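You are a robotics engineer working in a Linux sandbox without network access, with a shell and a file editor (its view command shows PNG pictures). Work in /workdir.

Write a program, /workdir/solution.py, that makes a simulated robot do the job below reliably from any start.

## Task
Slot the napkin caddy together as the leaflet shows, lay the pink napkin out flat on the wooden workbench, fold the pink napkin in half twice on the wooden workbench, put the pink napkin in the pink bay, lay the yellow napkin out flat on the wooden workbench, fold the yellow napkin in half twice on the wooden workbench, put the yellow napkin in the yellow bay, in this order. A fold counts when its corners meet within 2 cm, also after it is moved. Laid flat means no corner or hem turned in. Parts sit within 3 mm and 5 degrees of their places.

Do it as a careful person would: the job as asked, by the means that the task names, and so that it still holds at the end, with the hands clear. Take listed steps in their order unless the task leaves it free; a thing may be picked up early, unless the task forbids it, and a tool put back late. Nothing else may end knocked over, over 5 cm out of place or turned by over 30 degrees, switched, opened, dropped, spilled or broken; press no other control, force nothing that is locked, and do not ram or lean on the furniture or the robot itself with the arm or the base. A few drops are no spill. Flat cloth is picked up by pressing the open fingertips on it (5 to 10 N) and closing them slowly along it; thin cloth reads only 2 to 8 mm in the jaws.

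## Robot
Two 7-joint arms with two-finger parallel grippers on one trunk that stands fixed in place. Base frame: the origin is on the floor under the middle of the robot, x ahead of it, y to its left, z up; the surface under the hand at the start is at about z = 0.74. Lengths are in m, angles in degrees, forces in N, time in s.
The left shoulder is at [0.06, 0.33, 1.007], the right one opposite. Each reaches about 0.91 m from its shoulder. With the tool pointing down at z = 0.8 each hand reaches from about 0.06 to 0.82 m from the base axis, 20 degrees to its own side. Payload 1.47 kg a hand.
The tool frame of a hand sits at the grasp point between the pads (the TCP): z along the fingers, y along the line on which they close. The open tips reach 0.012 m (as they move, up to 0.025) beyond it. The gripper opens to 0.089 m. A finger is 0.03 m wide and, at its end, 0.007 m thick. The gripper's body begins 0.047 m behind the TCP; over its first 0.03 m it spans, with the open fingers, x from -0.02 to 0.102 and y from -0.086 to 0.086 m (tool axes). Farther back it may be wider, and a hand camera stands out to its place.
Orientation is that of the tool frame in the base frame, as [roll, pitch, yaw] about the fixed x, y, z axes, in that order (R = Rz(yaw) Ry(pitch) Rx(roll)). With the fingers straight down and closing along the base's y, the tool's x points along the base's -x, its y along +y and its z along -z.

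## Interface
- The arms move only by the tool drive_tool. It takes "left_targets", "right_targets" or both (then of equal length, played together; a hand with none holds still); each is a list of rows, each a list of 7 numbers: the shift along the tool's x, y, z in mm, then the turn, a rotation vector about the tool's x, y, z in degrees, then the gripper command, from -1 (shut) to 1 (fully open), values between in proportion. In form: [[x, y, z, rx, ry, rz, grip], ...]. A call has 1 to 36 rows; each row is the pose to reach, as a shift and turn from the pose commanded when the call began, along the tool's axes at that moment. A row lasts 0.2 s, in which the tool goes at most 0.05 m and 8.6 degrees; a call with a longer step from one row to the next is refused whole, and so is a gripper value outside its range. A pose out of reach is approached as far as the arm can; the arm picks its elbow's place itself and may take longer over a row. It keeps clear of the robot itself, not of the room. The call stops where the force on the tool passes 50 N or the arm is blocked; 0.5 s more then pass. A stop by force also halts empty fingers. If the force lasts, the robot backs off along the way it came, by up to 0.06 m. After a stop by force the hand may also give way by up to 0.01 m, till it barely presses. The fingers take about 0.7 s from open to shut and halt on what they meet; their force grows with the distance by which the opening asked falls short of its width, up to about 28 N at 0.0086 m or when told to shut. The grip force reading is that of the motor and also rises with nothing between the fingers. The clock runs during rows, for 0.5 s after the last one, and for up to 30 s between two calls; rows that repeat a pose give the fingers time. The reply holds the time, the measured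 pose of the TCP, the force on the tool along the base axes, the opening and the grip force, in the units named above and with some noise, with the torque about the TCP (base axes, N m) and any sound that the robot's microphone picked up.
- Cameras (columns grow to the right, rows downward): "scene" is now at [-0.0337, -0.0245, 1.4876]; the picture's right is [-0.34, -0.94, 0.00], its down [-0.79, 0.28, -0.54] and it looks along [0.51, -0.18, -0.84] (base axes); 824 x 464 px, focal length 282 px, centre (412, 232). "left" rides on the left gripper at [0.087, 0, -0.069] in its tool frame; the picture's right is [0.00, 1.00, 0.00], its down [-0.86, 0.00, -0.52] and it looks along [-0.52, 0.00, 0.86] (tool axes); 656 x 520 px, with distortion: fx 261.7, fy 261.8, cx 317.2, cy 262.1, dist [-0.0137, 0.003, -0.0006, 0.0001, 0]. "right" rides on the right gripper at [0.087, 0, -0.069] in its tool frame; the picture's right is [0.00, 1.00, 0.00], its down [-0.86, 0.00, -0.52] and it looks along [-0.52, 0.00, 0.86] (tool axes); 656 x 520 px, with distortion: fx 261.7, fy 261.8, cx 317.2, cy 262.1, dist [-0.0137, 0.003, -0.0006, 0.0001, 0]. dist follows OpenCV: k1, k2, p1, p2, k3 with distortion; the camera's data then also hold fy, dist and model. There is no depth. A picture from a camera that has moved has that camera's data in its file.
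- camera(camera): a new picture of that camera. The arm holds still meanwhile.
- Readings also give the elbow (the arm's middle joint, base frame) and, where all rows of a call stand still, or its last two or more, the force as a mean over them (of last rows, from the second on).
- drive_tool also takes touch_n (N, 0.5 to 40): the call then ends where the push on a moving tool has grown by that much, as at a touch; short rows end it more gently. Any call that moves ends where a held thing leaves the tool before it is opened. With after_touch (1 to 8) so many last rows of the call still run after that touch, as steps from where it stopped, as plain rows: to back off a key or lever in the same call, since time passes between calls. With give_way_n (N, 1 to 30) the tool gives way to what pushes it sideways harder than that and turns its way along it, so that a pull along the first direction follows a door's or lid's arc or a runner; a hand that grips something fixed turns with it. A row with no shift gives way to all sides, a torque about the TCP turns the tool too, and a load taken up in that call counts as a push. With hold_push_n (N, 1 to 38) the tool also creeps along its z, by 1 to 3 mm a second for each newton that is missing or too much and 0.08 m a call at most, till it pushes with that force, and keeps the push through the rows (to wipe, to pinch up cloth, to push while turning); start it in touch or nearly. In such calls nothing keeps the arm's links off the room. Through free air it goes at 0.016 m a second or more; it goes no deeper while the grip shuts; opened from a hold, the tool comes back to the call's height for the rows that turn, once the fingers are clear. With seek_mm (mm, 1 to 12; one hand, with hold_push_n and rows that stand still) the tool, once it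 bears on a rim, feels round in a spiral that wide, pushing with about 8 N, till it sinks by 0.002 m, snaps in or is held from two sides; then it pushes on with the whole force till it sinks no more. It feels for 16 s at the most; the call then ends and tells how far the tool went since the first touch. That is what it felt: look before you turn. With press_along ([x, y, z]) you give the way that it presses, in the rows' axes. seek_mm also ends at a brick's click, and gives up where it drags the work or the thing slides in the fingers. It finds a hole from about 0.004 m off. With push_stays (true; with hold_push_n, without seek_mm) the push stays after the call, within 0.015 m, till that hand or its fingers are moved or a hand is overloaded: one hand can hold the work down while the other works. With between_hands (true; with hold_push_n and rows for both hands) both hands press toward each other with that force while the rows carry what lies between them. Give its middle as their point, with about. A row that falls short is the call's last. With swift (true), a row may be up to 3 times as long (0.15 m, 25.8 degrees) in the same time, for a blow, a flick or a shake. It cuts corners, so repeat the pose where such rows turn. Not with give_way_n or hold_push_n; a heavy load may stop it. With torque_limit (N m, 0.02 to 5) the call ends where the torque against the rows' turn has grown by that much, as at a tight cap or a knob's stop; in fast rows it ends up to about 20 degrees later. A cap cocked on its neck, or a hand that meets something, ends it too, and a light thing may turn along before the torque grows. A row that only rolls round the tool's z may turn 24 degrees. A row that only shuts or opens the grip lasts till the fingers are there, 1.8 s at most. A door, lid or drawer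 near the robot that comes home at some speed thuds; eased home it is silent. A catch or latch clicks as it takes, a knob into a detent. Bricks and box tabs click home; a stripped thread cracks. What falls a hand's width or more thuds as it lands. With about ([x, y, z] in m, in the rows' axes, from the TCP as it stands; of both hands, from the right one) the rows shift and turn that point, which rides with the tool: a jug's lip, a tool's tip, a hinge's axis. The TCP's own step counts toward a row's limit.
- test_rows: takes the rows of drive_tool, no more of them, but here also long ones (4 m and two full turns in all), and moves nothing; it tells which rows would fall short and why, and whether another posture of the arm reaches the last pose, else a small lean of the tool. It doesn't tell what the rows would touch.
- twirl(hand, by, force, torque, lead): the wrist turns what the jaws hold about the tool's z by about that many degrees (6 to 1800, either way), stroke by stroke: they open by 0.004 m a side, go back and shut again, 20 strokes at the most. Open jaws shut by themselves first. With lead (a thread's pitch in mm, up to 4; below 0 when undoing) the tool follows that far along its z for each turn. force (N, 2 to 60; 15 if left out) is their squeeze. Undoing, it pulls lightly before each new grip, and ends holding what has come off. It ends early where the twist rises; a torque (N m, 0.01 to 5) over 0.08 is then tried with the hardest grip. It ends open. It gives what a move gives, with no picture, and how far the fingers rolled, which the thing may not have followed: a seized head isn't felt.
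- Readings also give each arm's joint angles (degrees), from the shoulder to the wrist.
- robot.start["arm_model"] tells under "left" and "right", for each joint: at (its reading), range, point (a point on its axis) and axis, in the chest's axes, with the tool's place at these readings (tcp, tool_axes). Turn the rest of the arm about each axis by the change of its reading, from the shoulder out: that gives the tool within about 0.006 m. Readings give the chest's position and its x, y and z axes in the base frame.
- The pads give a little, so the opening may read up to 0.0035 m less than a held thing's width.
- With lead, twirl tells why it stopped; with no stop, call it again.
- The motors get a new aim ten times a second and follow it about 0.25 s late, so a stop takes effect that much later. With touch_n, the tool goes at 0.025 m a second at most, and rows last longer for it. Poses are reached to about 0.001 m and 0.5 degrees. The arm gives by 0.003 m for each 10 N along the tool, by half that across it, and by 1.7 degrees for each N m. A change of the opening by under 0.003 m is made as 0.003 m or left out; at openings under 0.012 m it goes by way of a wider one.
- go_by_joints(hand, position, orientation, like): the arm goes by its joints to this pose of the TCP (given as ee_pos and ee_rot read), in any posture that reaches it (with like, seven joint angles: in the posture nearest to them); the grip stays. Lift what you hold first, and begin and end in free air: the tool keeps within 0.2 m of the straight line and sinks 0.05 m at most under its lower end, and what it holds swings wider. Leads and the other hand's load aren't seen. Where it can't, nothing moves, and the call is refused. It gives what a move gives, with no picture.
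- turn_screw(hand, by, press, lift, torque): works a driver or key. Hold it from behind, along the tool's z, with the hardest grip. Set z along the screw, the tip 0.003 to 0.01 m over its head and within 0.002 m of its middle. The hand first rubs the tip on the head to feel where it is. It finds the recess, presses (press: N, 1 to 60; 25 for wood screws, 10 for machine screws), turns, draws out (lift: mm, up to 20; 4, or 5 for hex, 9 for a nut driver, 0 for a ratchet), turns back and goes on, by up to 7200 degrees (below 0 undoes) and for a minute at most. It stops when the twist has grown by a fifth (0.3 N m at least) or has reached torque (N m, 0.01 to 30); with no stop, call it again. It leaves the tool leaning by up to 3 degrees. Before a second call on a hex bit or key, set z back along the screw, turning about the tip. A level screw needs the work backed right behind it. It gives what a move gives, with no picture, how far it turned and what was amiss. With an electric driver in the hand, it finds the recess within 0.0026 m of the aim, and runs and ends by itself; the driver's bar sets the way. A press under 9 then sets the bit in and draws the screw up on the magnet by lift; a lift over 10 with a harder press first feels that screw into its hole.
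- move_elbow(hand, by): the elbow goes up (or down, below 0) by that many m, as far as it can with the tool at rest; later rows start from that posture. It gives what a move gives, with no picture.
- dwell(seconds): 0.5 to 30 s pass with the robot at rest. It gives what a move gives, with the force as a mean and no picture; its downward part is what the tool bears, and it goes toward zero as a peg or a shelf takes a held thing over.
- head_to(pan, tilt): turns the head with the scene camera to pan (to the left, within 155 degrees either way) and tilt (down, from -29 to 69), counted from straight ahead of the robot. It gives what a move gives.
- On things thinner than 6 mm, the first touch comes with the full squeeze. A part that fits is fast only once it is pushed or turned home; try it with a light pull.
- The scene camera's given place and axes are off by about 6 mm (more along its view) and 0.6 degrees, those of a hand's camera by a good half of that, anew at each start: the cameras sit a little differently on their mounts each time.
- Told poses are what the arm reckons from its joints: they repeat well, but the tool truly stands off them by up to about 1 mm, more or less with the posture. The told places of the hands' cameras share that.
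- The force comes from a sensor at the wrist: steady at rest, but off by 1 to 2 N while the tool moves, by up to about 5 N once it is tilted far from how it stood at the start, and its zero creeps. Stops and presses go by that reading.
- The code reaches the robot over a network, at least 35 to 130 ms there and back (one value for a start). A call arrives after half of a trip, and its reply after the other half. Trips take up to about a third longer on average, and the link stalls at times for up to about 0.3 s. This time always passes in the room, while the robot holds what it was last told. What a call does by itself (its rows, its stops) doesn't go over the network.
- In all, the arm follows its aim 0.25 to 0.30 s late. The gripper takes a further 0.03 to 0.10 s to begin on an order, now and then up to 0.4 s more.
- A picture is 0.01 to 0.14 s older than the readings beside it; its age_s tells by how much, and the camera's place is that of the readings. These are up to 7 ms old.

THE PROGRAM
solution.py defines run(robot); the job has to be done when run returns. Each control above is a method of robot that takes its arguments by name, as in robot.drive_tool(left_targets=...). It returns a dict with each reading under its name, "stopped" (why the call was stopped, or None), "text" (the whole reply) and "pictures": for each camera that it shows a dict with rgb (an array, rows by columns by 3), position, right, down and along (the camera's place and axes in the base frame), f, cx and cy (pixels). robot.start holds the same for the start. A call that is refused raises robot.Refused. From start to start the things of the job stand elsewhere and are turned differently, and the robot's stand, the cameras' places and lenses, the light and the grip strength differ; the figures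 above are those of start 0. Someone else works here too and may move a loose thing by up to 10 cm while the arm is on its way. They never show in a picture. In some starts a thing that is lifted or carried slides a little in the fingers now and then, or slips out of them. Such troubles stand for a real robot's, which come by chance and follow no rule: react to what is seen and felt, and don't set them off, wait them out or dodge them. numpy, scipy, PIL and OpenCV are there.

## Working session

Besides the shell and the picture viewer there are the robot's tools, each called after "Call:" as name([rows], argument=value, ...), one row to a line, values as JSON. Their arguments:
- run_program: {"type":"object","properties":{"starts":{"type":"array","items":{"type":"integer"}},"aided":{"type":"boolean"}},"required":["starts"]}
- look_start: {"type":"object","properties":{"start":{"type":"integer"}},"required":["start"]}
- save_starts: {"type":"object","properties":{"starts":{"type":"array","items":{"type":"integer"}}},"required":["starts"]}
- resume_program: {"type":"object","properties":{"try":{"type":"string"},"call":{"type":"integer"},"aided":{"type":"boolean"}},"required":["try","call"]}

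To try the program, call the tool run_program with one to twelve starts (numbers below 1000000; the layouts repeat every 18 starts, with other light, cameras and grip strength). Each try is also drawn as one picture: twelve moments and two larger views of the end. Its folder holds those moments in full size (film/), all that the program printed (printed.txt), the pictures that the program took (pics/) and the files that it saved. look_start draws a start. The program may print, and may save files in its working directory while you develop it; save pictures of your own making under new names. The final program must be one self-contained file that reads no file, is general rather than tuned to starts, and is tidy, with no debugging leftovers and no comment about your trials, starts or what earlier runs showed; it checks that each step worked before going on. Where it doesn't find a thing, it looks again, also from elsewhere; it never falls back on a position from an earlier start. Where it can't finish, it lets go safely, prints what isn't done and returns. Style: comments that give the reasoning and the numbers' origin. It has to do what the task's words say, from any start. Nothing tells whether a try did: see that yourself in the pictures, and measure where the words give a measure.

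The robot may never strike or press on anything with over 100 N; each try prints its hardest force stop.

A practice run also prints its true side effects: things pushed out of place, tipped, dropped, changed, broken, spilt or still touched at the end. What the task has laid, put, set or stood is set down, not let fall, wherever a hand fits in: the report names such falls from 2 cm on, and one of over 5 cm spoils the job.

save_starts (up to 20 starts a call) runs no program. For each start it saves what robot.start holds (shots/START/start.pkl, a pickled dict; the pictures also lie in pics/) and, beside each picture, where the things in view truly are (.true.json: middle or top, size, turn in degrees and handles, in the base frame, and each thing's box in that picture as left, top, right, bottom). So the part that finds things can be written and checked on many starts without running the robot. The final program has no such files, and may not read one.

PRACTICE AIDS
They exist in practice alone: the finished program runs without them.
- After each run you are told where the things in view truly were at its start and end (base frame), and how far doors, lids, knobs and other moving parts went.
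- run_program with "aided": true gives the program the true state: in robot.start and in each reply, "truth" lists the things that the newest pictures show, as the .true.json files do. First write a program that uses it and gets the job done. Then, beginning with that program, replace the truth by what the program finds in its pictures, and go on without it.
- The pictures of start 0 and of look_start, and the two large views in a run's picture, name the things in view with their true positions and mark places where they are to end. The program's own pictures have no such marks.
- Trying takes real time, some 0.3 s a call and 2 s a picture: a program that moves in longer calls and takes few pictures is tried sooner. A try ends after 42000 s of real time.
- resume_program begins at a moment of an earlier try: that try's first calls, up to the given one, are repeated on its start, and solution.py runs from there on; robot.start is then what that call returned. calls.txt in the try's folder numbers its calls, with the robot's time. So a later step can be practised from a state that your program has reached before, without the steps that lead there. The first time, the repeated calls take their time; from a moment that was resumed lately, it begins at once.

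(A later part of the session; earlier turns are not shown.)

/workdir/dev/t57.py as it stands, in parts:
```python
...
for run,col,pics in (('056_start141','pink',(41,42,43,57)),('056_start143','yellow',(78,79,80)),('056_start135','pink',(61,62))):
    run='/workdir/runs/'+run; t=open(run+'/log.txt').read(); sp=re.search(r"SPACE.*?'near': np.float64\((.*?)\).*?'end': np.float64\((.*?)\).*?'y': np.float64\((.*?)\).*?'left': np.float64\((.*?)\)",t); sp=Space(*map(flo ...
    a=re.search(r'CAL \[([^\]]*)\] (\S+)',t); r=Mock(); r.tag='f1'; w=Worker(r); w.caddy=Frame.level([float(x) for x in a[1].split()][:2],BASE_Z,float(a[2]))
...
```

Call:
run_program(starts=[156,157,158,159,160,161,162,163,164,165,166,167], aided=true)

```text
start 156: the program ran to its end; ended at 2167 s after 1213 calls; force stops 1, the hardest at 50 N; side effects: none; picture: runs/058_start156/film.png
truly, at the start (base frame, m): caddy side middle [0.412, -0.651, 0.762], turned -91.0 degrees; caddy side middle [0.414, -0.601, 0.762], turned 89.0 degrees; caddy end board middle [0.543, -0.17, 0.776], turned -90.0 degrees; caddy end board middle [0.603, -0.17, 0.776], turned -90.0 degrees; caddy divider middle [0.663, -0.17, 0.796], turned -90.0 degrees; pink napkin middle [0.377, 0.083, 0.758], its own corners [[0.348, 0.072, 0.741], [0.3, 0.033, 0.742], [0.385, 0.015, 0.741], [0.453, 0.19, 0.742]], 31% lying open; wooden workbench top [0.598, -0.51, 0.74], turned -90.0 degrees; pink bay top [0.366, -0.399, 0.748], turned -102.0 degrees; yellow napkin middle [0.571, 0.121, 0.756], its own corners [[0.608, 0.228, 0.753], [0.58, 0.17, 0.741], [0.482, 0.016, 0.741], [0.56, 0.151, 0.777]], 22% lying open; yellow bay top [0.53, -0.433, 0.748], turned -102.0 degrees; napkin caddy middle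 [0.448, -0.416, 0.756], turned -102.0 degrees; board tray middle [0.603, -0.17, 0.751], turned -90.0 degrees
truly, at the end (base frame, m): caddy side middle [0.431, -0.502, 0.764], turned -102.0 degrees; caddy side middle [0.467, -0.331, 0.764], turned 78.0 degrees; caddy end board middle [0.285, -0.383, 0.778], turned -102.0 degrees; caddy end board middle [0.612, -0.449, 0.778], turned -102.0 degrees; caddy divider middle [0.449, -0.416, 0.798], turned -102.0 degrees; pink napkin middle [0.372, -0.406, 0.752], its own corners [[0.419, -0.474, 0.749], [0.413, -0.475, 0.749], [0.418, -0.482, 0.75], [0.412, -0.478, 0.752]], 26% lying open; wooden workbench top [0.598, -0.51, 0.74], turned -90.0 degrees; pink bay top [0.367, -0.399, 0.748], turned -102.0 degrees; yellow napkin middle [0.528, -0.429, 0.751], its own corners [[0.48, -0.359, 0.749], [0.493, -0.37, 0.761], [0.483, -0.354, 0.753], [0.484, -0.355, 0.749]], 26% lying open; narrow tray middle [0.413, -0.626, 0.747], turned -91.0 degrees; napkin caddy middle [0.448, -0.416, 0.756], turned -102.0 degrees

start 157: the program ran to its end; ended at 1344 s after 750 calls; force stops 0; side effects: none; picture: runs/058_start157/film.png
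truly, at the start (base frame, m): caddy side middle [0.496, -0.418, 0.762], turned -95.0 degrees; caddy side middle [0.5, -0.368, 0.762], turned 85.0 degrees; caddy end board middle [0.596, 0.027, 0.776], turned -78.0 degrees; caddy end board middle [0.654, 0.04, 0.776], turned -78.0 degrees; caddy divider middle [0.713, 0.052, 0.796], turned -78.0 degrees; pink napkin middle [0.358, 0.397, 0.757], its own corners [[0.323, 0.418, 0.741], [0.324, 0.327, 0.744], [0.426, 0.416, 0.741], [0.366, 0.498, 0.741]], 27% lying open; wooden workbench top [0.648, -0.26, 0.74], turned -90.0 degrees; pink bay top [0.389, -0.19, 0.748], turned -90.0 degrees; yellow napkin middle [0.614, 0.359, 0.761], its own corners [[0.634, 0.469, 0.753], [0.629, 0.394, 0.741], [0.556, 0.257, 0.741], [0.614, 0.412, 0.778]], 23% lying open; yellow bay top [0.556, -0.19, 0.748], turned -90.0 degrees; napkin caddy middle [0.473, -0.19, 0.756], turned -90.0 degrees; board tray middle [0.654, 0.04, 0.751], turned -78.0 degrees; narrow tray middle [0.498, -0.393, 0.747], turned -95.0 degrees
truly, at the end (base frame, m): caddy side middle [0.474, -0.277, 0.764], turned -90.0 degrees; caddy side middle [0.474, -0.103, 0.764], turned 90.0 degrees; caddy end board middle [0.308, -0.191, 0.778], turned -90.0 degrees; caddy end board middle [0.641, -0.19, 0.778], turned -90.0 degrees; caddy divider middle [0.474, -0.19, 0.798], turned -90.0 degrees; pink napkin middle [0.388, -0.196, 0.752], its own corners [[0.452, -0.253, 0.75], [0.439, -0.262, 0.749], [0.448, -0.257, 0.754], [0.446, -0.252, 0.761]], 27% lying open; wooden workbench top [0.648, -0.26, 0.74], turned -90.0 degrees; pink bay top [0.39, -0.19, 0.748], turned -90.0 degrees; yellow napkin middle [0.555, -0.186, 0.751], its own corners [[0.497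, -0.122, 0.749], [0.5, -0.124, 0.749], [0.494, -0.127, 0.76], [0.494, -0.124, 0.755]], 26% lying open; yellow bay top [0.557, -0.19, 0.748], turned -90.0 degrees; narrow tray middle [0.498, -0.393, 0.747], turned -95.0 degrees

start 158: the program ran to its end; ended at 1652 s after 909 calls; force stops 0; side effects: none; picture: runs/058_start158/film.png
truly, at the start (base frame, m): caddy side middle [0.517, -0.445, 0.762], turned -89.0 degrees; caddy side middle [0.517, -0.395, 0.762], turned 91.0 degrees; caddy end board middle [0.648, 0.022, 0.776], turned -103.0 degrees; caddy end board middle [0.706, 0.008, 0.776], turned -103.0 degrees; caddy divider middle [0.765, -0.005, 0.796], turned -103.0 degrees; pink napkin middle [0.451, 0.324, 0.758], its own corners [[0.44, 0.317, 0.744], [0.382, 0.256, 0.751], [0.488, 0.257, 0.741], [0.531, 0.432, 0.741]], 36% lying open; wooden workbench top [0.698, -0.31, 0.74], turned -90.0 degrees; pink bay top [0.439, -0.24, 0.748], turned -90.0 degrees; yellow napkin middle [0.725, 0.288, 0.755], its own corners [[0.774, 0.382, 0.755], [0.74, 0.326, 0.741], [0.639, 0.191, 0.741], [0.768, 0.342, 0.785]], 25% lying open; yellow bay top [0.606, -0.24, 0.748], turned -90.0 degrees; napkin caddy middle [0.523, -0.24, 0.756], turned -90.0 degrees; narrow tray middle [0.517, -0.42, 0.747], turned -89.0 degrees; board tray middle [0.706, 0.008, 0.751], turned -103.0 degrees
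truly, at the end (base frame, m): caddy side middle [0.525, -0.328, 0.764], turned -90.0 degrees; caddy side middle [0.525, -0.153, 0.764], turned 90.0 degrees; caddy end board middle [0.358, -0.24, 0.778], turned -90.0 degrees; caddy end board middle [0.691, -0.241, 0.778], turned -90.0 degrees; caddy divider middle [0.524, -0.241, 0.798], turned -90.0 degrees; pink napkin middle [0.438, -0.243, 0.752], its own corners [[0.503, -0.299, 0.749], [0.497, -0.3, 0.757], [0.499, -0.307, 0.751], [0.494, -0.303, 0.749]], 25% lying open; wooden workbench top [0.698, -0.31, 0.74], turned -90.0 degrees; pink bay top [0.441, -0.24, 0.748], turned -90.0 degrees; yellow napkin middle [0.603, -0.24, 0.751], its own corners [[0.543, -0.179, 0.752], [0.546, -0.187, 0.749], [0.542, -0.178, 0.749], [0.542, -0.179, 0.751]], 26% lying open; narrow tray middle [0.517, -0.42, 0.747], turned -89.0 degrees

start 159: the program ran to its end; ended at 1339 s after 761 calls; force stops 0; side effects: none; picture: runs/058_start159/film.png
truly, at the start (base frame, m): caddy side middle [0.482, -0.497, 0.762], turned -90.0 degrees; caddy side middle [0.482, -0.447, 0.762], turned 90.0 degrees; caddy end board middle [0.57, -0.039, 0.776], turned -90.0 degrees; caddy end board middle [0.63, -0.039, 0.776], turned -90.0 degrees; caddy divider middle [0.69, -0.039, 0.796], turned -90.0 degrees; pink napkin middle [0.375, 0.245, 0.764], its own corners [[0.355, 0.245, 0.741], [0.325, 0.181, 0.743], [0.38, 0.2, 0.741], [0.388, 0.342, 0.741]], 19% lying open; wooden workbench top [0.648, -0.36, 0.74], turned -90.0 degrees; pink bay top [0.389, -0.29, 0.748], turned -90.0 degrees; yellow napkin middle [0.615, 0.284, 0.76], its own corners [[0.643, 0.381, 0.741], [0.617, 0.324, 0.741],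 [0.561, 0.173, 0.741], [0.643, 0.338, 0.776]], 21% lying open; yellow bay top [0.556, -0.29, 0.748], turned -90.0 degrees; napkin caddy middle [0.473, -0.29, 0.756], turned -90.0 degrees; narrow tray middle [0.482, -0.472, 0.747], turned -90.0 degrees; board tray middle [0.63, -0.039, 0.751], turned -90.0 degrees
truly, at the end (base frame, m): caddy side middle [0.474, -0.377, 0.764], turned -90.0 degrees; caddy side middle [0.474, -0.203, 0.764], turned 90.0 degrees; caddy end board middle [0.307, -0.292, 0.778], turned -90.0 degrees; caddy end board middle [0.641, -0.289, 0.778], turned -90.0 degrees; caddy divider middle [0.474, -0.29, 0.798], turned -90.0 degrees; pink napkin middle [0.39, -0.291, 0.752], its own corners [[0.452, -0.351, 0.749], [0.441, -0.356, 0.749], [0.449, -0.353, 0.752], [0.446, -0.351, 0.753]], 26% lying open; wooden workbench top [0.648, -0.36, 0.74], turned -90.0 degrees; pink bay top [0.391, -0.29, 0.748], turned -90.0 degrees; yellow napkin middle [0.555, -0.285, 0.752], its own corners [[0.492, -0.229, 0.749], [0.501, -0.227, 0.749], [0.494, -0.224, 0.758], [0.493, -0.224, 0.757]], 25% lying open; yellow bay top [0.558, -0.29, 0.748], turned -90.0 degrees; narrow tray middle [0.482, -0.473, 0.747], turned -90.0 degrees; napkin caddy middle [0.474, -0.29, 0.756], turned -90.0 degrees

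start 160: the program ran to its end; ended at 2206 s after 1196 calls; force stops 0; side effects: none; picture: runs/058_start160/film.png
truly, at the start (base frame, m): caddy side middle [0.464, -0.469, 0.762], turned -84.0 degrees; caddy side middle [0.459, -0.419, 0.762], turned 96.0 degrees; caddy end board middle [0.541, -0.022, 0.776], turned -80.0 degrees; caddy end board middle [0.6, -0.012, 0.776], turned -80.0 degrees; caddy divider middle [0.659, -0.001, 0.796], turned -80.0 degrees; pink napkin middle [0.344, 0.329, 0.76], its own corners [[0.316, 0.347, 0.741], [0.279, 0.285, 0.742], [0.377, 0.278, 0.74], [0.373, 0.424, 0.741]], 28% lying open; wooden workbench top [0.598, -0.31, 0.74], turned -90.0 degrees; pink bay top [0.339, -0.24, 0.748], turned -90.0 degrees; yellow napkin middle [0.544, 0.315, 0.753], its own corners [[0.552, 0.43, 0.769], [0.538, 0.368, 0.741], [0.48, 0.197, 0.755], [0.605, 0.344, 0.741]], 30% lying open; yellow bay top [0.506, -0.24, 0.748], turned -90.0 degrees; napkin caddy middle [0.423, -0.24, 0.756], turned -90.0 degrees; board tray middle [0.6, -0.012, 0.751], turned -80.0 degrees; narrow tray middle [0.462, -0.444, 0.747], turned -84.0 degrees; leaflet middle [0.85, -0.114, 0.873], turned -94.0 degrees
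truly, at the end (base frame, m): caddy side middle [0.424, -0.327, 0.764], turned -90.0 degrees; caddy side middle [0.424, -0.153, 0.764], turned 90.0 degrees; caddy end board middle [0.257, -0.241, 0.778], turned -90.0 degrees; caddy end board middle [0.59, -0.239, 0.778], turned -90.0 degrees; caddy divider middle [0.424, -0.24, 0.798], turned -90.0 degrees; pink napkin middle [0.344, -0.239, 0.752], its own corners [[0.405, -0.298, 0.75], [0.401, -0.298, 0.751], [0.403, -0.304, 0.75], [0.398, -0.301, 0.753]], 27% lying open; wooden workbench top [0.598, -0.31, 0.74], turned -90.0 degrees; pink bay top [0.34, -0.24, 0.748], turned -90.0 degrees; yellow napkin middle [0.503, -0.236, 0.752], its own corners [[0.442, -0.177, 0.749], [0.446, -0.177, 0.75], [0.445, -0.172, 0.754], [0.444, -0.172, 0.755]], 26% lying open; yellow bay top [0.507, -0.24, 0.748], turned -90.0 degrees; narrow tray middle [0.462, -0.443, 0.747], turned -84.0 degrees; napkin caddy middle [0.423, -0.24, 0.756], turned -90.0 degrees

start 161: the program ran to its end; ended at 209 s after 120 calls; force stops 0; side effects: none; picture: runs/058_start161/film.png
truly, at the start (base frame, m): caddy side middle [0.419, -0.454, 0.762], turned -86.0 degrees; caddy side middle [0.415, -0.404, 0.762], turned 94.0 degrees; caddy end board middle [0.547, 0.009, 0.776], turned -90.0 degrees; caddy end board middle [0.607, 0.009, 0.776], turned -90.0 degrees; caddy divider middle [0.667, 0.009, 0.796], turned -90.0 degrees; pink napkin middle [0.35, 0.296, 0.756], its own corners [[0.349, 0.317, 0.741], [0.338, 0.249, 0.741], [0.425, 0.206, 0.742], [0.384, 0.396, 0.741]], 29% lying open; wooden workbench top [0.598, -0.31, 0.74], turned -90.0 degrees; pink bay top [0.339, -0.24, 0.748], turned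 -90.0 degrees; yellow napkin middle [0.605, 0.267, 0.752], its own corners [[0.632, 0.382, 0.758], [0.611, 0.313, 0.741], [0.525, 0.181, 0.769], [0.682, 0.284, 0.741]], 30% lying open; yellow bay top [0.506, -0.24, 0.748], turned -90.0 degrees; napkin caddy middle [0.423, -0.24, 0.756], turned -90.0 degrees; board tray middle [0.607, 0.009, 0.751], turned -90.0 degrees; narrow tray middle [0.417, -0.429, 0.747], turned -86.0 degrees
truly, at the end (base frame, m): caddy side middle [0.424, -0.327, 0.764], turned -90.0 degrees; caddy side middle [0.421, -0.269, 0.764], turned 92.0 degrees; caddy end board middle [0.547, 0.009, 0.776], turned -90.0 degrees; caddy end board middle [0.607, 0.009, 0.776], turned -90.0 degrees; caddy divider middle [0.667, 0.009, 0.796], turned -90.0 degrees; pink napkin middle [0.35, 0.296, 0.756], its own corners [[0.349, 0.317, 0.741], [0.338, 0.249, 0.741], [0.425, 0.206, 0.742], [0.384, 0.396, 0.741]], 29% lying open; wooden workbench top [0.598, -0.31, 0.74], turned -90.0 degrees; pink bay top [0.34, -0.24, 0.748], turned -90.0 degrees; yellow napkin middle [0.605, 0.267, 0.752], its own corners [[0.632, 0.382, 0.758], [0.611, 0.313, 0.741], [0.525, 0.181, 0.769], [0.682, 0.284, 0.741]], 30% lying open; yellow bay top [0.507, -0.24, 0.748], turned -90.0 degrees; narrow tray middle [0.417, -0.431, 0.747], turned -86.0 degrees; napkin caddy middle [0.423, -0.24, 0.756], turned -90.0 degrees
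Not done: slot the caddy together; lay out, fold and put away the pink napkin; lay out, fold and put away the yellow napkin (a side was not found).

start 162: the program ran to its end; ended at 2774 s after 1535 calls; force stops 0; side effects: none; picture: runs/058_start162/film.png
truly, at the start (base frame, m): caddy side middle [0.473, -0.596, 0.762], turned -88.0 degrees; caddy side middle [0.471, -0.546, 0.762], turned 92.0 degrees; caddy end board middle [0.615, -0.133, 0.776], turned -97.0 degrees; caddy end board middle [0.674, -0.14, 0.776], turned -97.0 degrees; caddy divider middle [0.734, -0.148, 0.796], turned -97.0 degrees; pink napkin middle [0.435, 0.223, 0.755], its own corners [[0.406, 0.239, 0.749], [0.371, 0.152, 0.75], [0.509, 0.192, 0.741], [0.485, 0.332, 0.719]], 32% lying open; wooden workbench top [0.648, -0.46, 0.74], turned -90.0 degrees; pink bay top [0.389, -0.39, 0.748], turned -90.0 degrees; yellow napkin middle [0.672, 0.172, 0.76], its own corners [[0.677, 0.279, 0.743], [0.652, 0.215, 0.741], [0.625, 0.058, 0.741], [0.714, 0.198, 0.767]], 20% lying open; yellow bay top [0.556, -0.39, 0.748], turned -90.0 degrees; napkin caddy middle [0.473, -0.39, 0.756], turned -90.0 degrees; board tray middle [0.674, -0.14, 0.751], turned -97.0 degrees
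truly, at the end (base frame, m): caddy side middle [0.474, -0.477, 0.764], turned -90.0 degrees; caddy side middle [0.474, -0.303, 0.764], turned 90.0 degrees; caddy end board middle [0.641, -0.389, 0.778], turned -90.0 degrees; caddy end board middle [0.307, -0.389, 0.778], turned -90.0 degrees; caddy divider middle [0.474, -0.39, 0.798], turned -90.0 degrees; pink napkin middle [0.393, -0.396, 0.752], its own corners [[0.455, -0.458, 0.753], [0.458, -0.452, 0.757], [0.449, -0.457, 0.752], [0.449, -0.456, 0.753]], 27% lying open; wooden workbench top [0.648, -0.46, 0.74], turned -90.0 degrees; pink bay top [0.39, -0.39, 0.748], turned -90.0 degrees; yellow napkin middle [0.559, -0.384, 0.751], its own corners [[0.499, -0.322, 0.757], [0.499, -0.327, 0.749], [0.5, -0.322, 0.749], [0.501, -0.322, 0.756]], 26% lying open; yellow bay top [0.557, -0.39, 0.748], turned -90.0 degrees; narrow tray middle [0.472, -0.571, 0.747], turned -88.0 degrees; napkin caddy middle [0.474, -0.39, 0.756], turned -90.0 degrees

start 163: the program ran to its end; ended at 233 s after 129 calls; force stops 0; side effects: none; picture: runs/058_start163/film.png
truly, at the start (base frame, m): caddy side middle [0.487, -0.492, 0.762], turned -94.0 degrees; caddy side middle [0.49, -0.442, 0.762], turned 86.0 degrees; caddy end board middle [0.581, -0.057, 0.776], turned -91.0 degrees; caddy end board middle [0.641, -0.058, 0.776], turned -91.0 degrees; caddy divider middle [0.701, -0.06, 0.796], turned -91.0 degrees; pink napkin middle [0.404, 0.218, 0.755], its own corners [[0.386, 0.216, 0.741], [0.377, 0.146, 0.746], [0.484, 0.205, 0.741], [0.42, 0.342, 0.741]], 36% lying open; wooden workbench top [0.648, -0.36, 0.74], turned -90.0 degrees; pink bay top [0.389, -0.29, 0.748],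 turned -90.0 degrees; yellow napkin middle [0.616, 0.237, 0.751], its own corners [[0.705, 0.324, 0.758], [0.649, 0.292, 0.741], [0.525, 0.172, 0.741], [0.525, 0.289, 0.741]], 35% lying open; yellow bay top [0.556, -0.29, 0.748], turned -90.0 degrees; napkin caddy middle [0.473, -0.29, 0.756], turned -90.0 degrees; board tray middle [0.641, -0.058, 0.751], turned -91.0 degrees; narrow tray middle [0.488, -0.467, 0.747], turned -94.0 degrees
truly, at the end (base frame, m): caddy side middle [0.472, -0.342, 0.764], turned -90.0 degrees; caddy side middle [0.473, -0.203, 0.764], turned 90.0 degrees; caddy end board middle [0.581, -0.057, 0.776], turned -91.0 degrees; caddy end board middle [0.641, -0.058, 0.776], turned -91.0 degrees; caddy divider middle [0.701, -0.06, 0.796], turned -91.0 degrees; pink napkin middle [0.404, 0.218, 0.755], its own corners [[0.386, 0.216, 0.741], [0.377, 0.146, 0.746], [0.484, 0.205, 0.741], [0.42, 0.342, 0.741]], 36% lying open; wooden workbench top [0.648, -0.36, 0.74], turned -90.0 degrees; pink bay top [0.389, -0.291, 0.748], turned -90.0 degrees; yellow napkin middle [0.616, 0.237, 0.751], its own corners [[0.705, 0.324, 0.758], [0.649, 0.292, 0.741], [0.525, 0.172, 0.741], [0.525, 0.289, 0.741]], 35% lying open; yellow bay top [0.556, -0.29, 0.748], turned -90.0 degrees; narrow tray middle [0.488, -0.467, 0.747], turned -94.0 degrees; napkin caddy middle [0.473, -0.29, 0.756], turned -90.0 degrees
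Not done: slot the caddy together; lay out, fold and put away the pink napkin; lay out, fold and put away the yellow napkin (a side was not found).

start 164: the program ran to its end; ended at 482 s after 307 calls; force stops 0; side effects: none; picture: runs/058_start164/film.png
truly, at the start (base frame, m): caddy side middle [0.497, -0.35, 0.762], turned -92.0 degrees; caddy side middle [0.498, -0.3, 0.762], turned 88.0 degrees; caddy end board middle [0.596, 0.091, 0.776], turned -96.0 degrees; caddy end board middle [0.655, 0.085, 0.776], turned -96.0 degrees; caddy divider middle [0.715, 0.079, 0.796], turned -96.0 degrees; pink napkin middle [0.417, 0.412, 0.76], its own corners [[0.404, 0.396, 0.748], [0.34, 0.342, 0.742], [0.463, 0.373, 0.741], [0.469, 0.506, 0.741]], 25% lying open; wooden workbench top [0.648, -0.21, 0.74], turned -90.0 degrees; pink bay top [0.389, -0.14, 0.748], turned -90.0 degrees; yellow napkin middle [0.631, 0.355, 0.757], its own corners [[0.664, 0.46, 0.754], [0.644, 0.394, 0.741], [0.56, 0.293, 0.741], [0.672, 0.395, 0.759]], 21% lying open; yellow bay top [0.556, -0.14, 0.748], turned -90.0 degrees; napkin caddy middle [0.473, -0.14, 0.756], turned -90.0 degrees; narrow tray middle [0.498, -0.325, 0.747], turned -92.0 degrees; board tray middle [0.655, 0.085, 0.751], turned -96.0 degrees
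truly, at the end (base frame, m): caddy side middle [0.474, -0.228, 0.764], turned -90.0 degrees; caddy side middle [0.474, -0.053, 0.764], turned 90.0 degrees; caddy end board middle [0.307, -0.142, 0.778], turned -90.0 degrees; caddy end board middle [0.679, 0.083, 0.766], turned -96.0 degrees; caddy divider middle [0.718, 0.078, 0.796], turned -96.0 degrees; pink napkin middle [0.417, 0.412, 0.76], its own corners [[0.404, 0.396, 0.748], [0.34, 0.342, 0.742], [0.463, 0.373, 0.741], [0.469, 0.506, 0.741]], 25% lying open; wooden workbench top [0.648, -0.21, 0.74], turned -90.0 degrees; pink bay top [0.391, -0.141, 0.748], turned -90.0 degrees; yellow napkin middle [0.631, 0.355, 0.757], its own corners [[0.664, 0.46, 0.754], [0.644, 0.394, 0.741], [0.56, 0.293, 0.741], [0.672, 0.395, 0.759]], 21% lying open; yellow bay top [0.558, -0.14, 0.748], turned -90.0 degrees; narrow tray middle [0.498, -0.325, 0.747], turned -92.0 degrees
Not done: slot the caddy together; lay out, fold and put away the pink napkin; lay out, fold and put away the yellow napkin (the end board was not found).

start 165: the program ran to its end; ended at 2020 s after 1103 calls; force stops 0; side effects: none; picture: runs/058_start165/film.png
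truly, at the start (base frame, m): caddy side middle [0.553, -0.348, 0.762], turned -88.0 degrees; caddy side middle [0.551, -0.298, 0.762], turned 92.0 degrees; caddy end board middle [0.615, 0.111, 0.776], turned -90.0 degrees; caddy end board middle [0.675, 0.111, 0.776], turned -90.0 degrees; caddy divider middle [0.735, 0.111, 0.796], turned -90.0 degrees; pink napkin middle [0.47, 0.436, 0.76], its own corners [[0.451, 0.489, 0.741], [0.429, 0.393, 0.74], [0.532, 0.409, 0.741], [0.48, 0.537, 0.741]], 24% lying open; wooden workbench top [0.698, -0.21, 0.74], turned -90.0 degrees; pink bay top [0.439, -0.14, 0.748], turned -90.0 degrees; yellow napkin middle [0.668, 0.355, 0.759], its own corners [[0.716, 0.447, 0.756], [0.672, 0.395, 0.741], [0.582, 0.295, 0.741], [0.718, 0.369, 0.773]], 21% lying open; yellow bay top [0.606, -0.14, 0.748], turned -90.0 degrees; napkin caddy middle [0.523, -0.14, 0.756], turned -90.0 degrees; board tray middle [0.675, 0.111, 0.751], turned -90.0 degrees
truly, at the end (base frame, m): caddy side middle [0.525, -0.227, 0.764], turned -90.0 degrees; caddy side middle [0.524, -0.053, 0.764], turned 90.0 degrees; caddy end board middle [0.358, -0.142, 0.778], turned -90.0 degrees; caddy end board middle [0.692, -0.139, 0.778], turned -90.0 degrees; caddy divider middle [0.525, -0.14, 0.798], turned -90.0 degrees; pink napkin middle [0.446, -0.143, 0.752], its own corners [[0.51, -0.201, 0.751], [0.503, -0.202, 0.754], [0.504, -0.205, 0.755], [0.51, -0.195, 0.748]], 26% lying open; wooden workbench top [0.698, -0.21, 0.74], turned -90.0 degrees; pink bay top [0.441, -0.14, 0.748], turned -90.0 degrees; yellow napkin middle [0.607, -0.137, 0.752], its own corners [[0.547, -0.078, 0.749], [0.549, -0.079, 0.749], [0.543, -0.081, 0.757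], [0.541, -0.079, 0.754]], 25% lying open; narrow tray middle [0.552, -0.323, 0.747], turned -88.0 degrees

start 166: the program ran to its end; ended at 225 s after 120 calls; force stops 0; side effects: none; picture: runs/058_start166/film.png
truly, at the start (base frame, m): caddy side middle [0.495, -0.489, 0.762], turned -97.0 degrees; caddy side middle [0.502, -0.439, 0.762], turned 83.0 degrees; caddy end board middle [0.591, -0.038, 0.776], turned -85.0 degrees; caddy end board middle [0.651, -0.032, 0.776], turned -85.0 degrees; caddy divider middle [0.71, -0.027, 0.796], turned -85.0 degrees; pink napkin middle [0.421, 0.315, 0.758], its own corners [[0.392, 0.321, 0.741], [0.388, 0.233, 0.744], [0.475, 0.303, 0.741], [0.46, 0.403, 0.741]], 28% lying open; wooden workbench top [0.648, -0.36, 0.74], turned -90.0 degrees; pink bay top [0.454, -0.252, 0.748], turned -92.0 degrees; yellow napkin middle [0.653, 0.235, 0.754], its own corners [[0.739, 0.311, 0.742], [0.675, 0.286, 0.74], [0.562, 0.127, 0.743], [0.654, 0.273, 0.741]], 31% lying open; yellow bay top [0.621, -0.258, 0.748], turned -92.0 degrees; napkin caddy middle [0.538, -0.255, 0.756], turned -92.0 degrees; board tray middle [0.651, -0.032, 0.751], turned -85.0 degrees; narrow tray middle [0.498, -0.464, 0.747], turned -97.0 degrees
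truly, at the end (base frame, m): caddy side middle [0.536, -0.342, 0.764], turned -92.0 degrees; caddy side middle [0.545, -0.2, 0.764], turned 87.0 degrees; caddy end board middle [0.591, -0.038, 0.776], turned -85.0 degrees; caddy end board middle [0.651, -0.032, 0.776], turned -85.0 degrees; caddy divider middle [0.71, -0.027, 0.796], turned -85.0 degrees; pink napkin middle [0.421, 0.315, 0.758], its own corners [[0.392, 0.321, 0.741], [0.388, 0.233, 0.744], [0.475, 0.303, 0.741], [0.46, 0.403, 0.741]], 28% lying open; wooden workbench top [0.648, -0.36, 0.74], turned -90.0 degrees; pink bay top [0.455, -0.252, 0.748], turned -92.0 degrees; yellow napkin middle [0.653, 0.235, 0.754], its own corners [[0.739, 0.311, 0.742], [0.675, 0.286, 0.74], [0.562, 0.127, 0.743], [0.654, 0.273, 0.741]], 31% lying open; yellow bay top [0.622, -0.258, 0.748], turned -92.0 degrees; narrow tray middle [0.499, -0.464, 0.747], turned -97.0 degrees
Not done: slot the caddy together; lay out, fold and put away the pink napkin; lay out, fold and put away the yellow napkin (a side was not found).

start 167: the program ran to its end; ended at 2343 s after 1253 calls; force stops 0; side effects: none; picture: runs/058_start167/film.png
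truly, at the start (base frame, m): caddy side middle [0.486, -0.5, 0.762], turned -88.0 degrees; caddy side middle [0.485, -0.45, 0.762], turned 92.0 degrees; caddy end board middle [0.557, -0.025, 0.776], turned -93.0 degrees; caddy end board middle [0.617, -0.027, 0.776], turned -93.0 degrees; caddy divider middle [0.677, -0.03, 0.796], turned -93.0 degrees; pink napkin middle [0.395, 0.307, 0.758], its own corners [[0.366, 0.32, 0.741], [0.319, 0.258, 0.742], [0.416, 0.245, 0.741], [0.452, 0.415, 0.741]], 30% lying open; wooden workbench top [0.648, -0.36, 0.74], turned -90.0 degrees; pink bay top [0.389, -0.29, 0.748], turned -90.0 degrees; yellow napkin middle [0.672, 0.199, 0.758], its own corners [[0.726, 0.293, 0.757], [0.684, 0.239, 0.74], [0.576, 0.145, 0.741], [0.718, 0.195, 0.762]], 23% lying open; yellow bay top [0.556, -0.29, 0.748], turned -90.0 degrees; napkin caddy middle [0.473, -0.29, 0.756], turned -90.0 degrees; board tray middle [0.617, -0.027, 0.751], turned -93.0 degrees; narrow tray middle [0.486, -0.475, 0.747], turned -88.0 degrees
truly, at the end (base frame, m): caddy side middle [0.474, -0.377, 0.764], turned -90.0 degrees; caddy side middle [0.474, -0.203, 0.764], turned 90.0 degrees; caddy end board middle [0.307, -0.292, 0.778], turned -90.0 degrees; caddy end board middle [0.641, -0.289, 0.778], turned -90.0 degrees; caddy divider middle [0.474, -0.289, 0.798], turned -90.0 degrees; pink napkin middle [0.397, -0.292, 0.752], its own corners [[0.444, -0.348, 0.768], [0.461, -0.352, 0.754], [0.458, -0.35, 0.749], [0.459, -0.347, 0.749]], 26% lying open; wooden workbench top [0.648, -0.36, 0.74], turned -90.0 degrees; pink bay top [0.39, -0.29, 0.748], turned -90.0 degrees; yellow napkin middle [0.557, -0.288, 0.752], its own corners [[0.497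, -0.228, 0.749], [0.502, -0.227, 0.753], [0.495, -0.227, 0.753], [0.495, -0.229, 0.755]], 26% lying open; yellow bay top [0.557, -0.29, 0.748], turned -90.0 degrees; narrow tray middle [0.486, -0.476, 0.747], turned -88.0 degrees; napkin caddy middle [0.473, -0.29, 0.756], turned -90.0 degrees
```

```bash
cd /workdir; for s in 161; do grep -n "" runs/058_start$s/log.txt | sed -n '/GRIP/,$p' | awk '/GRIP/{n++} n>=2' | sed -E "s/\{'hand': '([a-z]+)'[^}]*\}/J/; s/np.float64//g" | cut -c1-190 | head -70; done
```

```text
70:[  203  102.0 c65] GRIP side right 180 0
71:[  210  106.7 c66]    J r[0.4178, -0.4554, 0.9299][-179.8, 0.0, 4.5] F[0.3, -0.1, 0.0] o0.0884 j7=-24 
72:[  212  107.9 c67]     r[0.4178, -0.4554, 0.8897][-179.9, -0.1, 4.5] F[0.2, -0.1, 0.1] o0.0304 j7=-24 
73:[  212  107.9 c68]    pic v018 right
74:[  214  108.8 c69]     r[0.4177, -0.4554, 0.8898][-179.9, -0.1, 4.5] F[0.3, -0.1, 0.0] o0.0304 j7=-24 
75:[  221  113.6 c70]    {'touch_n': 8} r[0.4177, -0.4562, 0.7831][-179.9, -0.1, 4.5] F[0.0, 0.1, -0.2] o0.0304 j7=-24 
76:[  226  115.0 c71]     r[0.4176, -0.456, 0.783][179.6, 0.0, 4.5] F[0.04, -0.06, 0.07] o0.0120 j7=-23 
77:[  229  115.9 c72]     r[0.4173, -0.4559, 0.8034][179.6, 0.0, 4.5] F[0.3, 0.2, -1.1] o0.0120 j7=-23 
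78:[  241  119.8 c73]     r[0.4216, -0.2942, 0.8301][179.7, 0.2, -0.1] F[0.3, -0.22, -1.21] o0.0120 j7=4 
79:[  242  119.8 c74]    pic v019 right
80:[  242  119.8 c74] base [-0.2   0.21  0.  ] -0.10307618693513462
81:[  242  119.8 c74] held [ 0.16 -1.62  0.15] [-0.    0.09  0.09] 121 14
82:[  248  121.8 c75]     r[0.4214, -0.3269, 0.818][179.8, -0.2, 0.0] F[0.25, -0.1, -1.06] o0.0120 j7=-0 
83:[  251  123.2 c76]     r[0.4217, -0.327, 0.8148][179.8, -0.2, 0.0] F[0.31, -0.21, -1.14] o0.0120 j7=-0 
84:[  255  124.5 c77]     r[0.4215, -0.3268, 0.8118][179.8, -0.2, 0.0] F[0.05, -0.01, -0.9] o0.0120 j7=-0 
85:[  259  125.9 c78]     r[0.4218, -0.3269, 0.8091][179.8, -0.2, 0.0] F[0.24, -0.35, -0.87] o0.0120 j7=0 
86:[  262  127.2 c79]     r[0.4219, -0.327, 0.8065][179.8, -0.2, 0.0] F[-0.41, -0.12, -0.83] o0.0120 j7=0 
87:[  266  128.6 c80]     r[0.4216, -0.3269, 0.8045][179.8, -0.2, 0.0] F[0.09, -0.06, -1.13] o0.0120 j7=0 
88:[  273  130.6 c81]    {'touch_n': 8} r[0.4218, -0.3268, 0.7848][179.8, -0.2, -0.1] F[0.1, -0.3, 0.0] o0.0120 j7=1 stopped in row 6 (right hand): the force on the tool changed by as much a
89:[  273  130.6 c81] down [ 0.482   0.1521 -0.0456  0.0129  0.1077  0.2001  0.    ]
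90:[  278  131.9 c82]    {'hold_push_n': 12, 'press_along': [-0.0016112593754181248, -0.006982265157393005, 0.9999743255786606]} r[0.4221, -0.3268, 0.7847][179.8, -0.2, 0.0] F[-4.47, -0.46, 
91:[  283  133.7 c83]     r[0.4222, -0.3268, 0.7847][179.8, -0.2, -0.1] F[0.17, -0.17, -0.15] o0.0296 j7=2 
92:[  284  134.7 c84]     r[0.4217, -0.3269, 0.8207][179.8, -0.2, 0.0] F[-0.1, -0.2, -0.4] o0.0296 j7=-1 
93:[  285  135.4 c85]     r[0.4228, -0.3269, 0.8255][179.8, -0.3, 0.0] F[0.0, -0.2, -0.4] o0.0296 j7=-1 
94:[  287  136.6 c86]     r[0.4213, -0.3281, 0.8171][179.8, 0.3, 0.0] F[0.1, 0.3, 0.1] o0.0296 j7=-1 
95:[  288  137.7 c87]     r[0.4213, -0.3281, 0.8171][179.8, 0.3, 0.0] F[0.07, 0.03, -0.12] o0.0000 j7=-1 
96:[  293  139.4 c88]    {'touch_n': 10} r[0.4216, -0.3281, 0.8046][179.8, 0.2, -0.1] F[0.3, -0.3, 0.3] o0.0000 j7=0 stopped in row 6 (right hand): the force on the tool changed by as much a
97:[  293  139.4 c88] top -0.40000000000006697
98:[  296  140.6 c89]     r[0.4212, -0.3282, 0.8999][179.8, 0.2, 0.0] F[0.0, -0.4, -0.2] o0.0000 j7=-2 
99:[  297  141.3 c90]     r[0.4208, -0.3281, 0.9296][179.8, 0.2, 0.0] F[-0.1, -0.4, 0.1] o0.0000 j7=-3 
100:[  303  144.1 c91]    J r[0.4121, -0.3863, 0.933][179.8, -13.1, -85.4] F[0.3, -0.2, 0.0] o0.0000 j7=101 
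101:[  304  145.2 c92]     r[0.4122, -0.3865, 0.9333][179.9, -13.1, -85.4] F[0.28, -0.16, -0.11] o0.0888 j7=101 
102:[  305  145.2 c93]    pic v020 right
103:[  307  145.2 c93] side [ 0.5088 -0.3263  0.746 ] -179.92031953557537 147
104:[  317  152.1 c94]    J r[0.2697, -0.5504, 0.9999][-179.9, 0.1, 70.1] F[0.0, -0.2, -0.3] o0.0888 j7=-115 
105:[  318  153.3 c95]     r[0.2698, -0.5503, 0.9998][-179.9, 0.1, 70.1] F[0.24, -0.24, -0.22] o0.0888 j7=-115 
106:[  319  153.3 c96]    pic v021 scene
107:[  331  160.1 c97]    J r[0.4148, -0.2611, 0.9332][180.0, -12.9, -89.8] F[0.3, -0.2, -0.3] o0.0888 j7=118 
108:[  333  161.2 c98]     r[0.4148, -0.2612, 0.9333][180.0, -12.9, -89.7] F[0.26, -0.23, -0.13] o0.0888 j7=118 
109:[  334  161.2 c99]    pic v022 right
110:[  336  161.2 c99] side [ 0.423  -0.3277  0.746 ] 0.055422398363600286 232
111:[  342  166.1 c100]    J r[0.4305, -0.2999, 1.074][-180.0, -13.1, -0.2] F[0.0, -0.3, -0.1] o0.0888 j7=6 
112:[  344  167.2 c101]     r[0.4305, -0.2999, 1.0735][-180.0, -13.0, -0.2] F[0.1, -0.2, -0.3] o0.0888 j7=6 
113:[  345  167.2 c102]    pic v023 right
114:[  354  172.0 c103]    J r[0.2697, -0.55, 1.0][179.8, 0.1, 70.2] F[0.3, -0.2, -0.2] o0.0888 j7=-115 
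115:[  356  173.1 c104]     r[0.27, -0.55, 1.0001][179.9, 0.1, 70.1] F[0.14, -0.29, -0.25] o0.0888 j7=-115 
116:[  361  176.6 c105]    J l[0.4313, 0.0998, 1.0736][-179.9, -13.0, 0.0] F[0.7, 0.0, 0.7] o0.0888 j7=38 
117:[  363  177.8 c106]     l[0.4303, 0.1001, 1.0732][-179.9, -13.0, 0.0] F[0.9, 0.0, 0.7] o0.0888 j7=38 
118:[  365  177.8 c107]    pic v024 left
119:[  373  182.9 c108]    J l[0.2695, 0.4699, 0.9997][-179.9, -0.1, -69.9] F[0.2, -0.2, 0.5] o0.0888 j7=-103 
120:[  375  184.1 c109]     l[0.2699, 0.4699, 1.0][-179.9, 0.0, -69.9] F[0.38, -0.08, 0.44] o0.0888 j7=-103 
121:[  384  189.3 c110]    J r[0.4224, -0.2624, 0.9334][179.9, -13.0, -89.7] F[-0.1, -0.2, -0.2] o0.0888 j7=116 
122:[  386  190.5 c111]     r[0.4225, -0.2625, 0.9334][179.9, -13.0, -90.2] F[-0.1, -0.2, -0.2] o0.0888 j7=116 
123:[  387  190.5 c112]    pic v025 right
124:[  389  190.5 c112] side [ 0.4229 -0.3274  0.746 ] 0.06545515717417728 228
125:[  399  196.4 c113]    J r[0.3808, -0.6501, 1.0736][-179.8, -13.2, -0.3] F[0.1, -0.2, -0.5] o0.0888 j7=-52 
126:[  400  197.6 c114]     r[0.381, -0.6499, 1.0735][-179.8, -13.2, 0.2] F[0.0, -0.2, 0.1] o0.0888 j7=-53 
127:[  402  197.6 c115]    pic v026 right
128:[  408  201.3 c116]    J r[0.3983, -0.9832, 0.933][179.9, -12.9, -72.0] F[0.4, -0.1, 0.0] o0.0888 j7=10 
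129:[  410  202.4 c117]     r[0.3985, -0.9828, 0.9332][179.9, -12.9, -71.9] F[0.26, -0.11, -0.02] o0.0888 j7=10 
130:[  411  202.4 c118]    pic v027 right
131:[  413  202.4 c118] side [ 0.3859 -1.1596  0.746 ] -161.08298843342243 5
132:[  413  202.4 c118] FAILED a side was not found
133:[  421  207.8 c119]    J r[0.2702, -0.5496, 0.9997][-180.0, 0.2, 69.9] F[0.0, -0.1, -0.2] o0.0888 j7=-115 
134:[  422  209.0 c120]     r[0.2703, -0.55, 0.9998][-180.0, 0.2, 69.8] F[-0.01, -0.19, -0.2] o0.0888 j7=-115 
```

```bash
cd /workdir; for s in 161 163 166; do echo == $s; sed -n '/CAL/,$p' runs/058_start$s/log.txt | sed -n '1,36p' | sed -E "s/\{'hand': '([a-z]+)'[^}]*\}/J/; s/np.float64//g" | grep -v pic | cut -c1-170 | tail -n +5; done
```

```text
== 161
[  140   73.8 c48]     r[0.3976, -0.3364, 0.9334][179.8, -12.8, -84.0] F[0.28, -0.11, -0.15] o0.0888 j7=105 
[  143   73.8 c49] side [ 0.414  -0.4054  0.746 ] -175.51711002312405 263
[  143   73.8 c49] GRIP side right 0 0
[  150   78.4 c50]    J r[0.4145, -0.4056, 0.9297][179.9, 0.2, 4.6] F[0.4, -0.2, 0.0] o0.0888 j7=-16 
[  152   79.5 c51]     r[0.4134, -0.4056, 0.8902][179.8, 0.1, 4.6] F[0.1, 0.0, 0.5] o0.0300 j7=-16 
[  155   80.4 c53]     r[0.4134, -0.4056, 0.8903][179.8, 0.0, 4.6] F[0.1, -0.3, 0.1] o0.0300 j7=-16 
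[  163   85.3 c54]    {'touch_n': 8} r[0.4139, -0.4051, 0.7831][-179.8, 0.1, 4.3] F[0.1, -0.2, 0.2] o0.0300 j7=-17 
[  167   86.4 c55]     r[0.4138, -0.4051, 0.7831][-179.9, 0.1, 4.3] F[0.02, -0.08, 0.41] o0.0120 j7=-17 
[  170   87.4 c56]     r[0.4144, -0.4051, 0.8032][-179.8, 0.1, 4.3] F[0.2, 0.0, -0.7] o0.0120 j7=-16 
[  179   90.1 c57]     r[0.4203, -0.2213, 0.9296][179.9, 0.0, 0.7] F[0.1, 0.2, 0.3] o0.0000 j7=12 stopped in row 12 (right hand): the held thing left the tool; the comman
[  181   91.1 c58]     r[0.4203, -0.2215, 0.9297][179.9, 0.0, 0.7] F[0.14, -0.08, 0.01] o0.0300 j7=12 
[  183   91.8 c59]     r[0.4204, -0.2215, 0.9297][179.9, 0.0, 0.7] F[0.2, -0.1, -0.2] o0.0300 j7=12 
[  188   94.8 c60]    J r[0.4221, -0.3107, 0.9534][179.8, -13.1, 90.1] F[0.2, -0.2, -0.2] o0.0300 j7=-101 
[  190   95.9 c61]     r[0.4221, -0.3106, 0.9528][179.8, -13.1, 90.1] F[-0.1, -0.1, -0.1] o0.0884 j7=-101 
[  199  100.8 c63]    J r[0.4084, -0.3359, 0.933][179.7, -13.1, -85.4] F[0.3, -0.1, -0.1] o0.0884 j7=106 
[  201  102.0 c64]     r[0.4087, -0.3363, 0.9332][-179.8, -13.2, -85.4] F[0.17, -0.21, -0.03] o0.0884 j7=106 
[  203  102.0 c65] side [ 0.4179 -0.4554  0.746 ] 4.4854686227622595 263
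[  203  102.0 c65] GRIP side right 180 0
[  210  106.7 c66]    J r[0.4178, -0.4554, 0.9299][-179.8, 0.0, 4.5] F[0.3, -0.1, 0.0] o0.0884 j7=-24 
[  212  107.9 c67]     r[0.4178, -0.4554, 0.8897][-179.9, -0.1, 4.5] F[0.2, -0.1, 0.1] o0.0304 j7=-24 
[  214  108.8 c69]     r[0.4177, -0.4554, 0.8898][-179.9, -0.1, 4.5] F[0.3, -0.1, 0.0] o0.0304 j7=-24 
[  221  113.6 c70]    {'touch_n': 8} r[0.4177, -0.4562, 0.7831][-179.9, -0.1, 4.5] F[0.0, 0.1, -0.2] o0.0304 j7=-24 
[  226  115.0 c71]     r[0.4176, -0.456, 0.783][179.6, 0.0, 4.5] F[0.04, -0.06, 0.07] o0.0120 j7=-23 
[  229  115.9 c72]     r[0.4173, -0.4559, 0.8034][179.6, 0.0, 4.5] F[0.3, 0.2, -1.1] o0.0120 j7=-23 
[  241  119.8 c73]     r[0.4216, -0.2942, 0.8301][179.7, 0.2, -0.1] F[0.3, -0.22, -1.21] o0.0120 j7=4 
== 163
[  153   78.0 c48]     r[0.4847, -0.4307, 0.9329][-179.9, -13.0, -93.9] F[-0.11, -0.3, -0.13] o0.0888 j7=95 
[  157   78.0 c49] side [ 0.4911 -0.4414  0.746 ] 176.1774388180641 263
[  157   78.0 c49] GRIP side right 0 0
[  166   82.8 c50]    J r[0.4912, -0.441, 0.9299][179.8, -0.2, -3.8] F[0.1, -0.4, -0.3] o0.0888 j7=-10 
[  169   84.1 c51]     r[0.4907, -0.4417, 0.8899][-179.9, 0.0, -3.8] F[0.2, -0.1, 0.1] o0.0300 j7=-11 
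[  172   85.0 c53]     r[0.4907, -0.4417, 0.8901][-179.9, 0.0, -3.8] F[0.2, 0.0, 0.0] o0.0300 j7=-11 
[  179   89.9 c54]    {'touch_n': 8} r[0.4908, -0.4417, 0.7827][-179.9, 0.0, -3.8] F[0.0, -0.4, -0.3] o0.0300 j7=-12 
[  182   91.1 c55]     r[0.4911, -0.4417, 0.783][-179.9, -0.1, -3.8] F[0.09, -0.35, 0.0] o0.0120 j7=-12 
[  186   92.1 c56]     r[0.491, -0.4415, 0.8031][-179.9, 0.0, -3.8] F[-0.4, -0.5, -0.7] o0.0120 j7=-11 
[  197   96.3 c57]     r[0.4746, -0.2377, 0.8296][-179.8, 0.1, -0.1] F[0.17, -0.47, -1.03] o0.0120 j7=13 
[  198   96.3 c58] base [-0.35 -0.11  0.  ] -0.024058647680038202
[  198   96.3 c58] held [ 0.52 -0.27  0.25] [ 0.   -0.01 -0.05] 123 12
[  203   98.4 c59]     r[0.4749, -0.2028, 0.8182][-179.8, 0.0, -0.1] F[-0.04, -0.1, -1.39] o0.0120 j7=19 
[  207   99.8 c60]     r[0.4748, -0.2028, 0.8148][-179.8, 0.1, -0.1] F[0.28, -0.39, -1.02] o0.0120 j7=19 
[  211  101.2 c61]     r[0.4747, -0.2031, 0.8117][-179.8, 0.1, -0.1] F[-0.21, -0.45, -1.04] o0.0120 j7=19 
[  215  102.6 c62]     r[0.4748, -0.203, 0.8083][-179.8, 0.1, -0.1] F[-0.29, -0.1, -1.04] o0.0120 j7=19 
[  219  104.0 c63]     r[0.4748, -0.2028, 0.807][-179.8, 0.0, -0.1] F[-0.04, -0.2, -0.62] o0.0120 j7=19 
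[  223  105.4 c64]     r[0.4747, -0.2027, 0.8068][-179.8, 0.0, -0.1] F[-2.14, -0.6, 3.89] o0.0120 j7=20 
[  223  105.4 c64] caught [0. 0. 0.] [-0.45 -0.35 -0.26] -0.0022 5.28 -0.02461595615433285
[  230  107.4 c65]     r[0.4736, -0.2037, 0.8156][179.7, -0.1, 0.4] F[-0.06, -0.41, -0.96] o0.0120 j7=19 
[  234  108.8 c66]     r[0.4739, -0.2037, 0.815][179.7, -0.1, 0.4] F[-0.04, -0.45, -0.94] o0.0120 j7=19 
[  238  110.2 c67]     r[0.4737, -0.2036, 0.8115][179.7, -0.1, 0.4] F[-0.16, -0.6, -0.97] o0.0120 j7=19 
[  242  111.6 c68]     r[0.474, -0.2036, 0.8085][179.7, -0.1, 0.4] F[-0.09, -0.5, -1.12] o0.0120 j7=20 
[  245  113.0 c69]     r[0.4739, -0.2035, 0.8074][179.8, 0.0, 0.3] F[-0.24, -0.12, -0.27] o0.0120 j7=20 
[  249  114.4 c70]     r[0.4738, -0.2032, 0.8045][179.8, -0.1, 0.3] F[-0.11, 0.1, -0.61] o0.0120 j7=20 
[  255  116.5 c71]    {'touch_n': 8} r[0.4737, -0.2032, 0.7847][179.7, -0.1, 0.4] F[0.1, -0.3, -0.2] o0.0120 j7=21 stopped in row 6 (right hand): the force on the tool ch
[  255  116.5 c71] down [-0.5478 -0.1458 -0.0534  0.3209 -0.0108 -0.4     0.    ]
[  261  117.9 c72]    {'hold_push_n': 12, 'press_along': [-0.0019346029068212426, 0.0017449966444509242, 0.999996606143393]} r[0.474, -0.2032, 0.7847][179.9, -0.1, 0.4] F
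== 166
[  156   80.5 c48]     r[0.5149, -0.4364, 0.9333][-180.0, -13.0, -97.8] F[-0.28, -0.24, 0.02] o0.0887 j7=99 
[  160   80.5 c49] side [ 0.4939 -0.4892  0.746 ] -7.480141240013735 263
[  160   80.5 c49] GRIP side right 180 0
[  166   85.0 c50]    J r[0.4942, -0.4897, 0.9305][180.0, 0.0, -7.5] F[0.2, 0.0, -0.4] o0.0887 j7=-13 
[  169   86.8 c51]     r[0.4941, -0.489, 0.8895][180.0, 0.0, -7.5] F[0.1, 0.0, -0.2] o0.0304 j7=-13 
[  172   87.8 c53]     r[0.4941, -0.4891, 0.8898][180.0, 0.0, -7.5] F[0.0, 0.0, -0.1] o0.0304 j7=-13 
[  180   92.9 c54]    {'touch_n': 8} r[0.4937, -0.4888, 0.7827][180.0, 0.0, -7.5] F[0.4, -0.1, -0.1] o0.0304 j7=-13 
[  184   94.3 c55]     r[0.4939, -0.4888, 0.7829][180.0, 0.0, -7.5] F[0.46, 0.02, 0.15] o0.0121 j7=-13 
[  188   95.4 c56]     r[0.4935, -0.4887, 0.8028][180.0, 0.0, -7.4] F[0.1, 0.1, -1.2] o0.0121 j7=-13 
[  198   99.6 c57]     r[0.5346, -0.307, 0.8296][-180.0, 0.1, -2.0] F[0.5, -0.02, -1.2] o0.0121 j7=7 
[  200   99.6 c58] base [ 0.17 -0.02  0.  ] -0.0961855758555974
[  200   99.6 c58] held [-0.    0.5   0.01] [ 0.    0.19 -0.13] 118 16
[  204  101.7 c59]     r[0.5333, -0.3427, 0.8183][-180.0, -0.4, -2.0] F[0.22, -0.06, -1.06] o0.0121 j7=2 
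[  208  103.1 c60]     r[0.5335, -0.3424, 0.8146][-180.0, -0.4, -2.0] F[0.28, -0.02, -0.81] o0.0121 j7=2 
[  211  104.6 c61]     r[0.5338, -0.3423, 0.8119][-180.0, -0.4, -2.0] F[0.25, 0.06, -0.78] o0.0121 j7=2 
[  215  106.0 c62]     r[0.534, -0.3425, 0.8093][-180.0, -0.4, -2.0] F[0.28, 0.09, -0.82] o0.0121 j7=2 
[  219  107.5 c63]     r[0.5341, -0.3425, 0.8069][-180.0, -0.4, -2.0] F[0.19, 0.12, -0.81] o0.0121 j7=2 
[  223  108.9 c64]     r[0.5341, -0.3428, 0.805][-180.0, -0.4, -2.0] F[0.23, 0.16, -0.82] o0.0121 j7=2 
[  231  111.1 c65]    {'touch_n': 8} r[0.5343, -0.3425, 0.7848][180.0, -0.3, -2.0] F[0.5, 0.4, 0.3] o0.0121 j7=3 stopped in row 6 (right hand): the force on the tool chan
[  231  111.1 c65] down [ 0.7319 -0.0476 -0.0944 -0.0399  0.1129  0.0002  0.    ]
[  237  112.6 c66]    {'hold_push_n': 12, 'press_along': [-0.0032649454974200223, -3.2825544678567465e-06, 0.9999946700458576]} r[0.5343, -0.3425, 0.7848][-180.0, -0.4, -
[  242  114.4 c67]     r[0.5341, -0.3425, 0.7848][-180.0, -0.4, -2.0] F[0.33, 0.2, -0.07] o0.0295 j7=3 
[  243  115.5 c68]     r[0.534, -0.3427, 0.8189][-180.0, -0.4, -2.0] F[0.3, 0.0, -0.1] o0.0295 j7=2 
[  245  116.3 c69]     r[0.5338, -0.3425, 0.8251][-180.0, -0.4, -2.0] F[0.1, 0.3, -0.3] o0.0295 j7=2 
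[  247  117.5 c70]     r[0.5338, -0.3417, 0.8175][-180.0, 0.1, -2.0] F[0.5, 0.2, -0.1] o0.0295 j7=2 
[  249  118.8 c71]     r[0.5337, -0.3417, 0.8176][-180.0, 0.1, -2.0] F[0.42, 0.26, -0.16] o0.0000 j7=2 
[  255  120.8 c72]    {'touch_n': 10} r[0.5342, -0.3416, 0.8042][-180.0, 0.1, -2.0] F[0.3, 0.3, 0.1] o0.0000 j7=2 stopped in row 6 (right hand): the force on the tool cha
[  255  120.8 c72] top -0.8000000000000229
```

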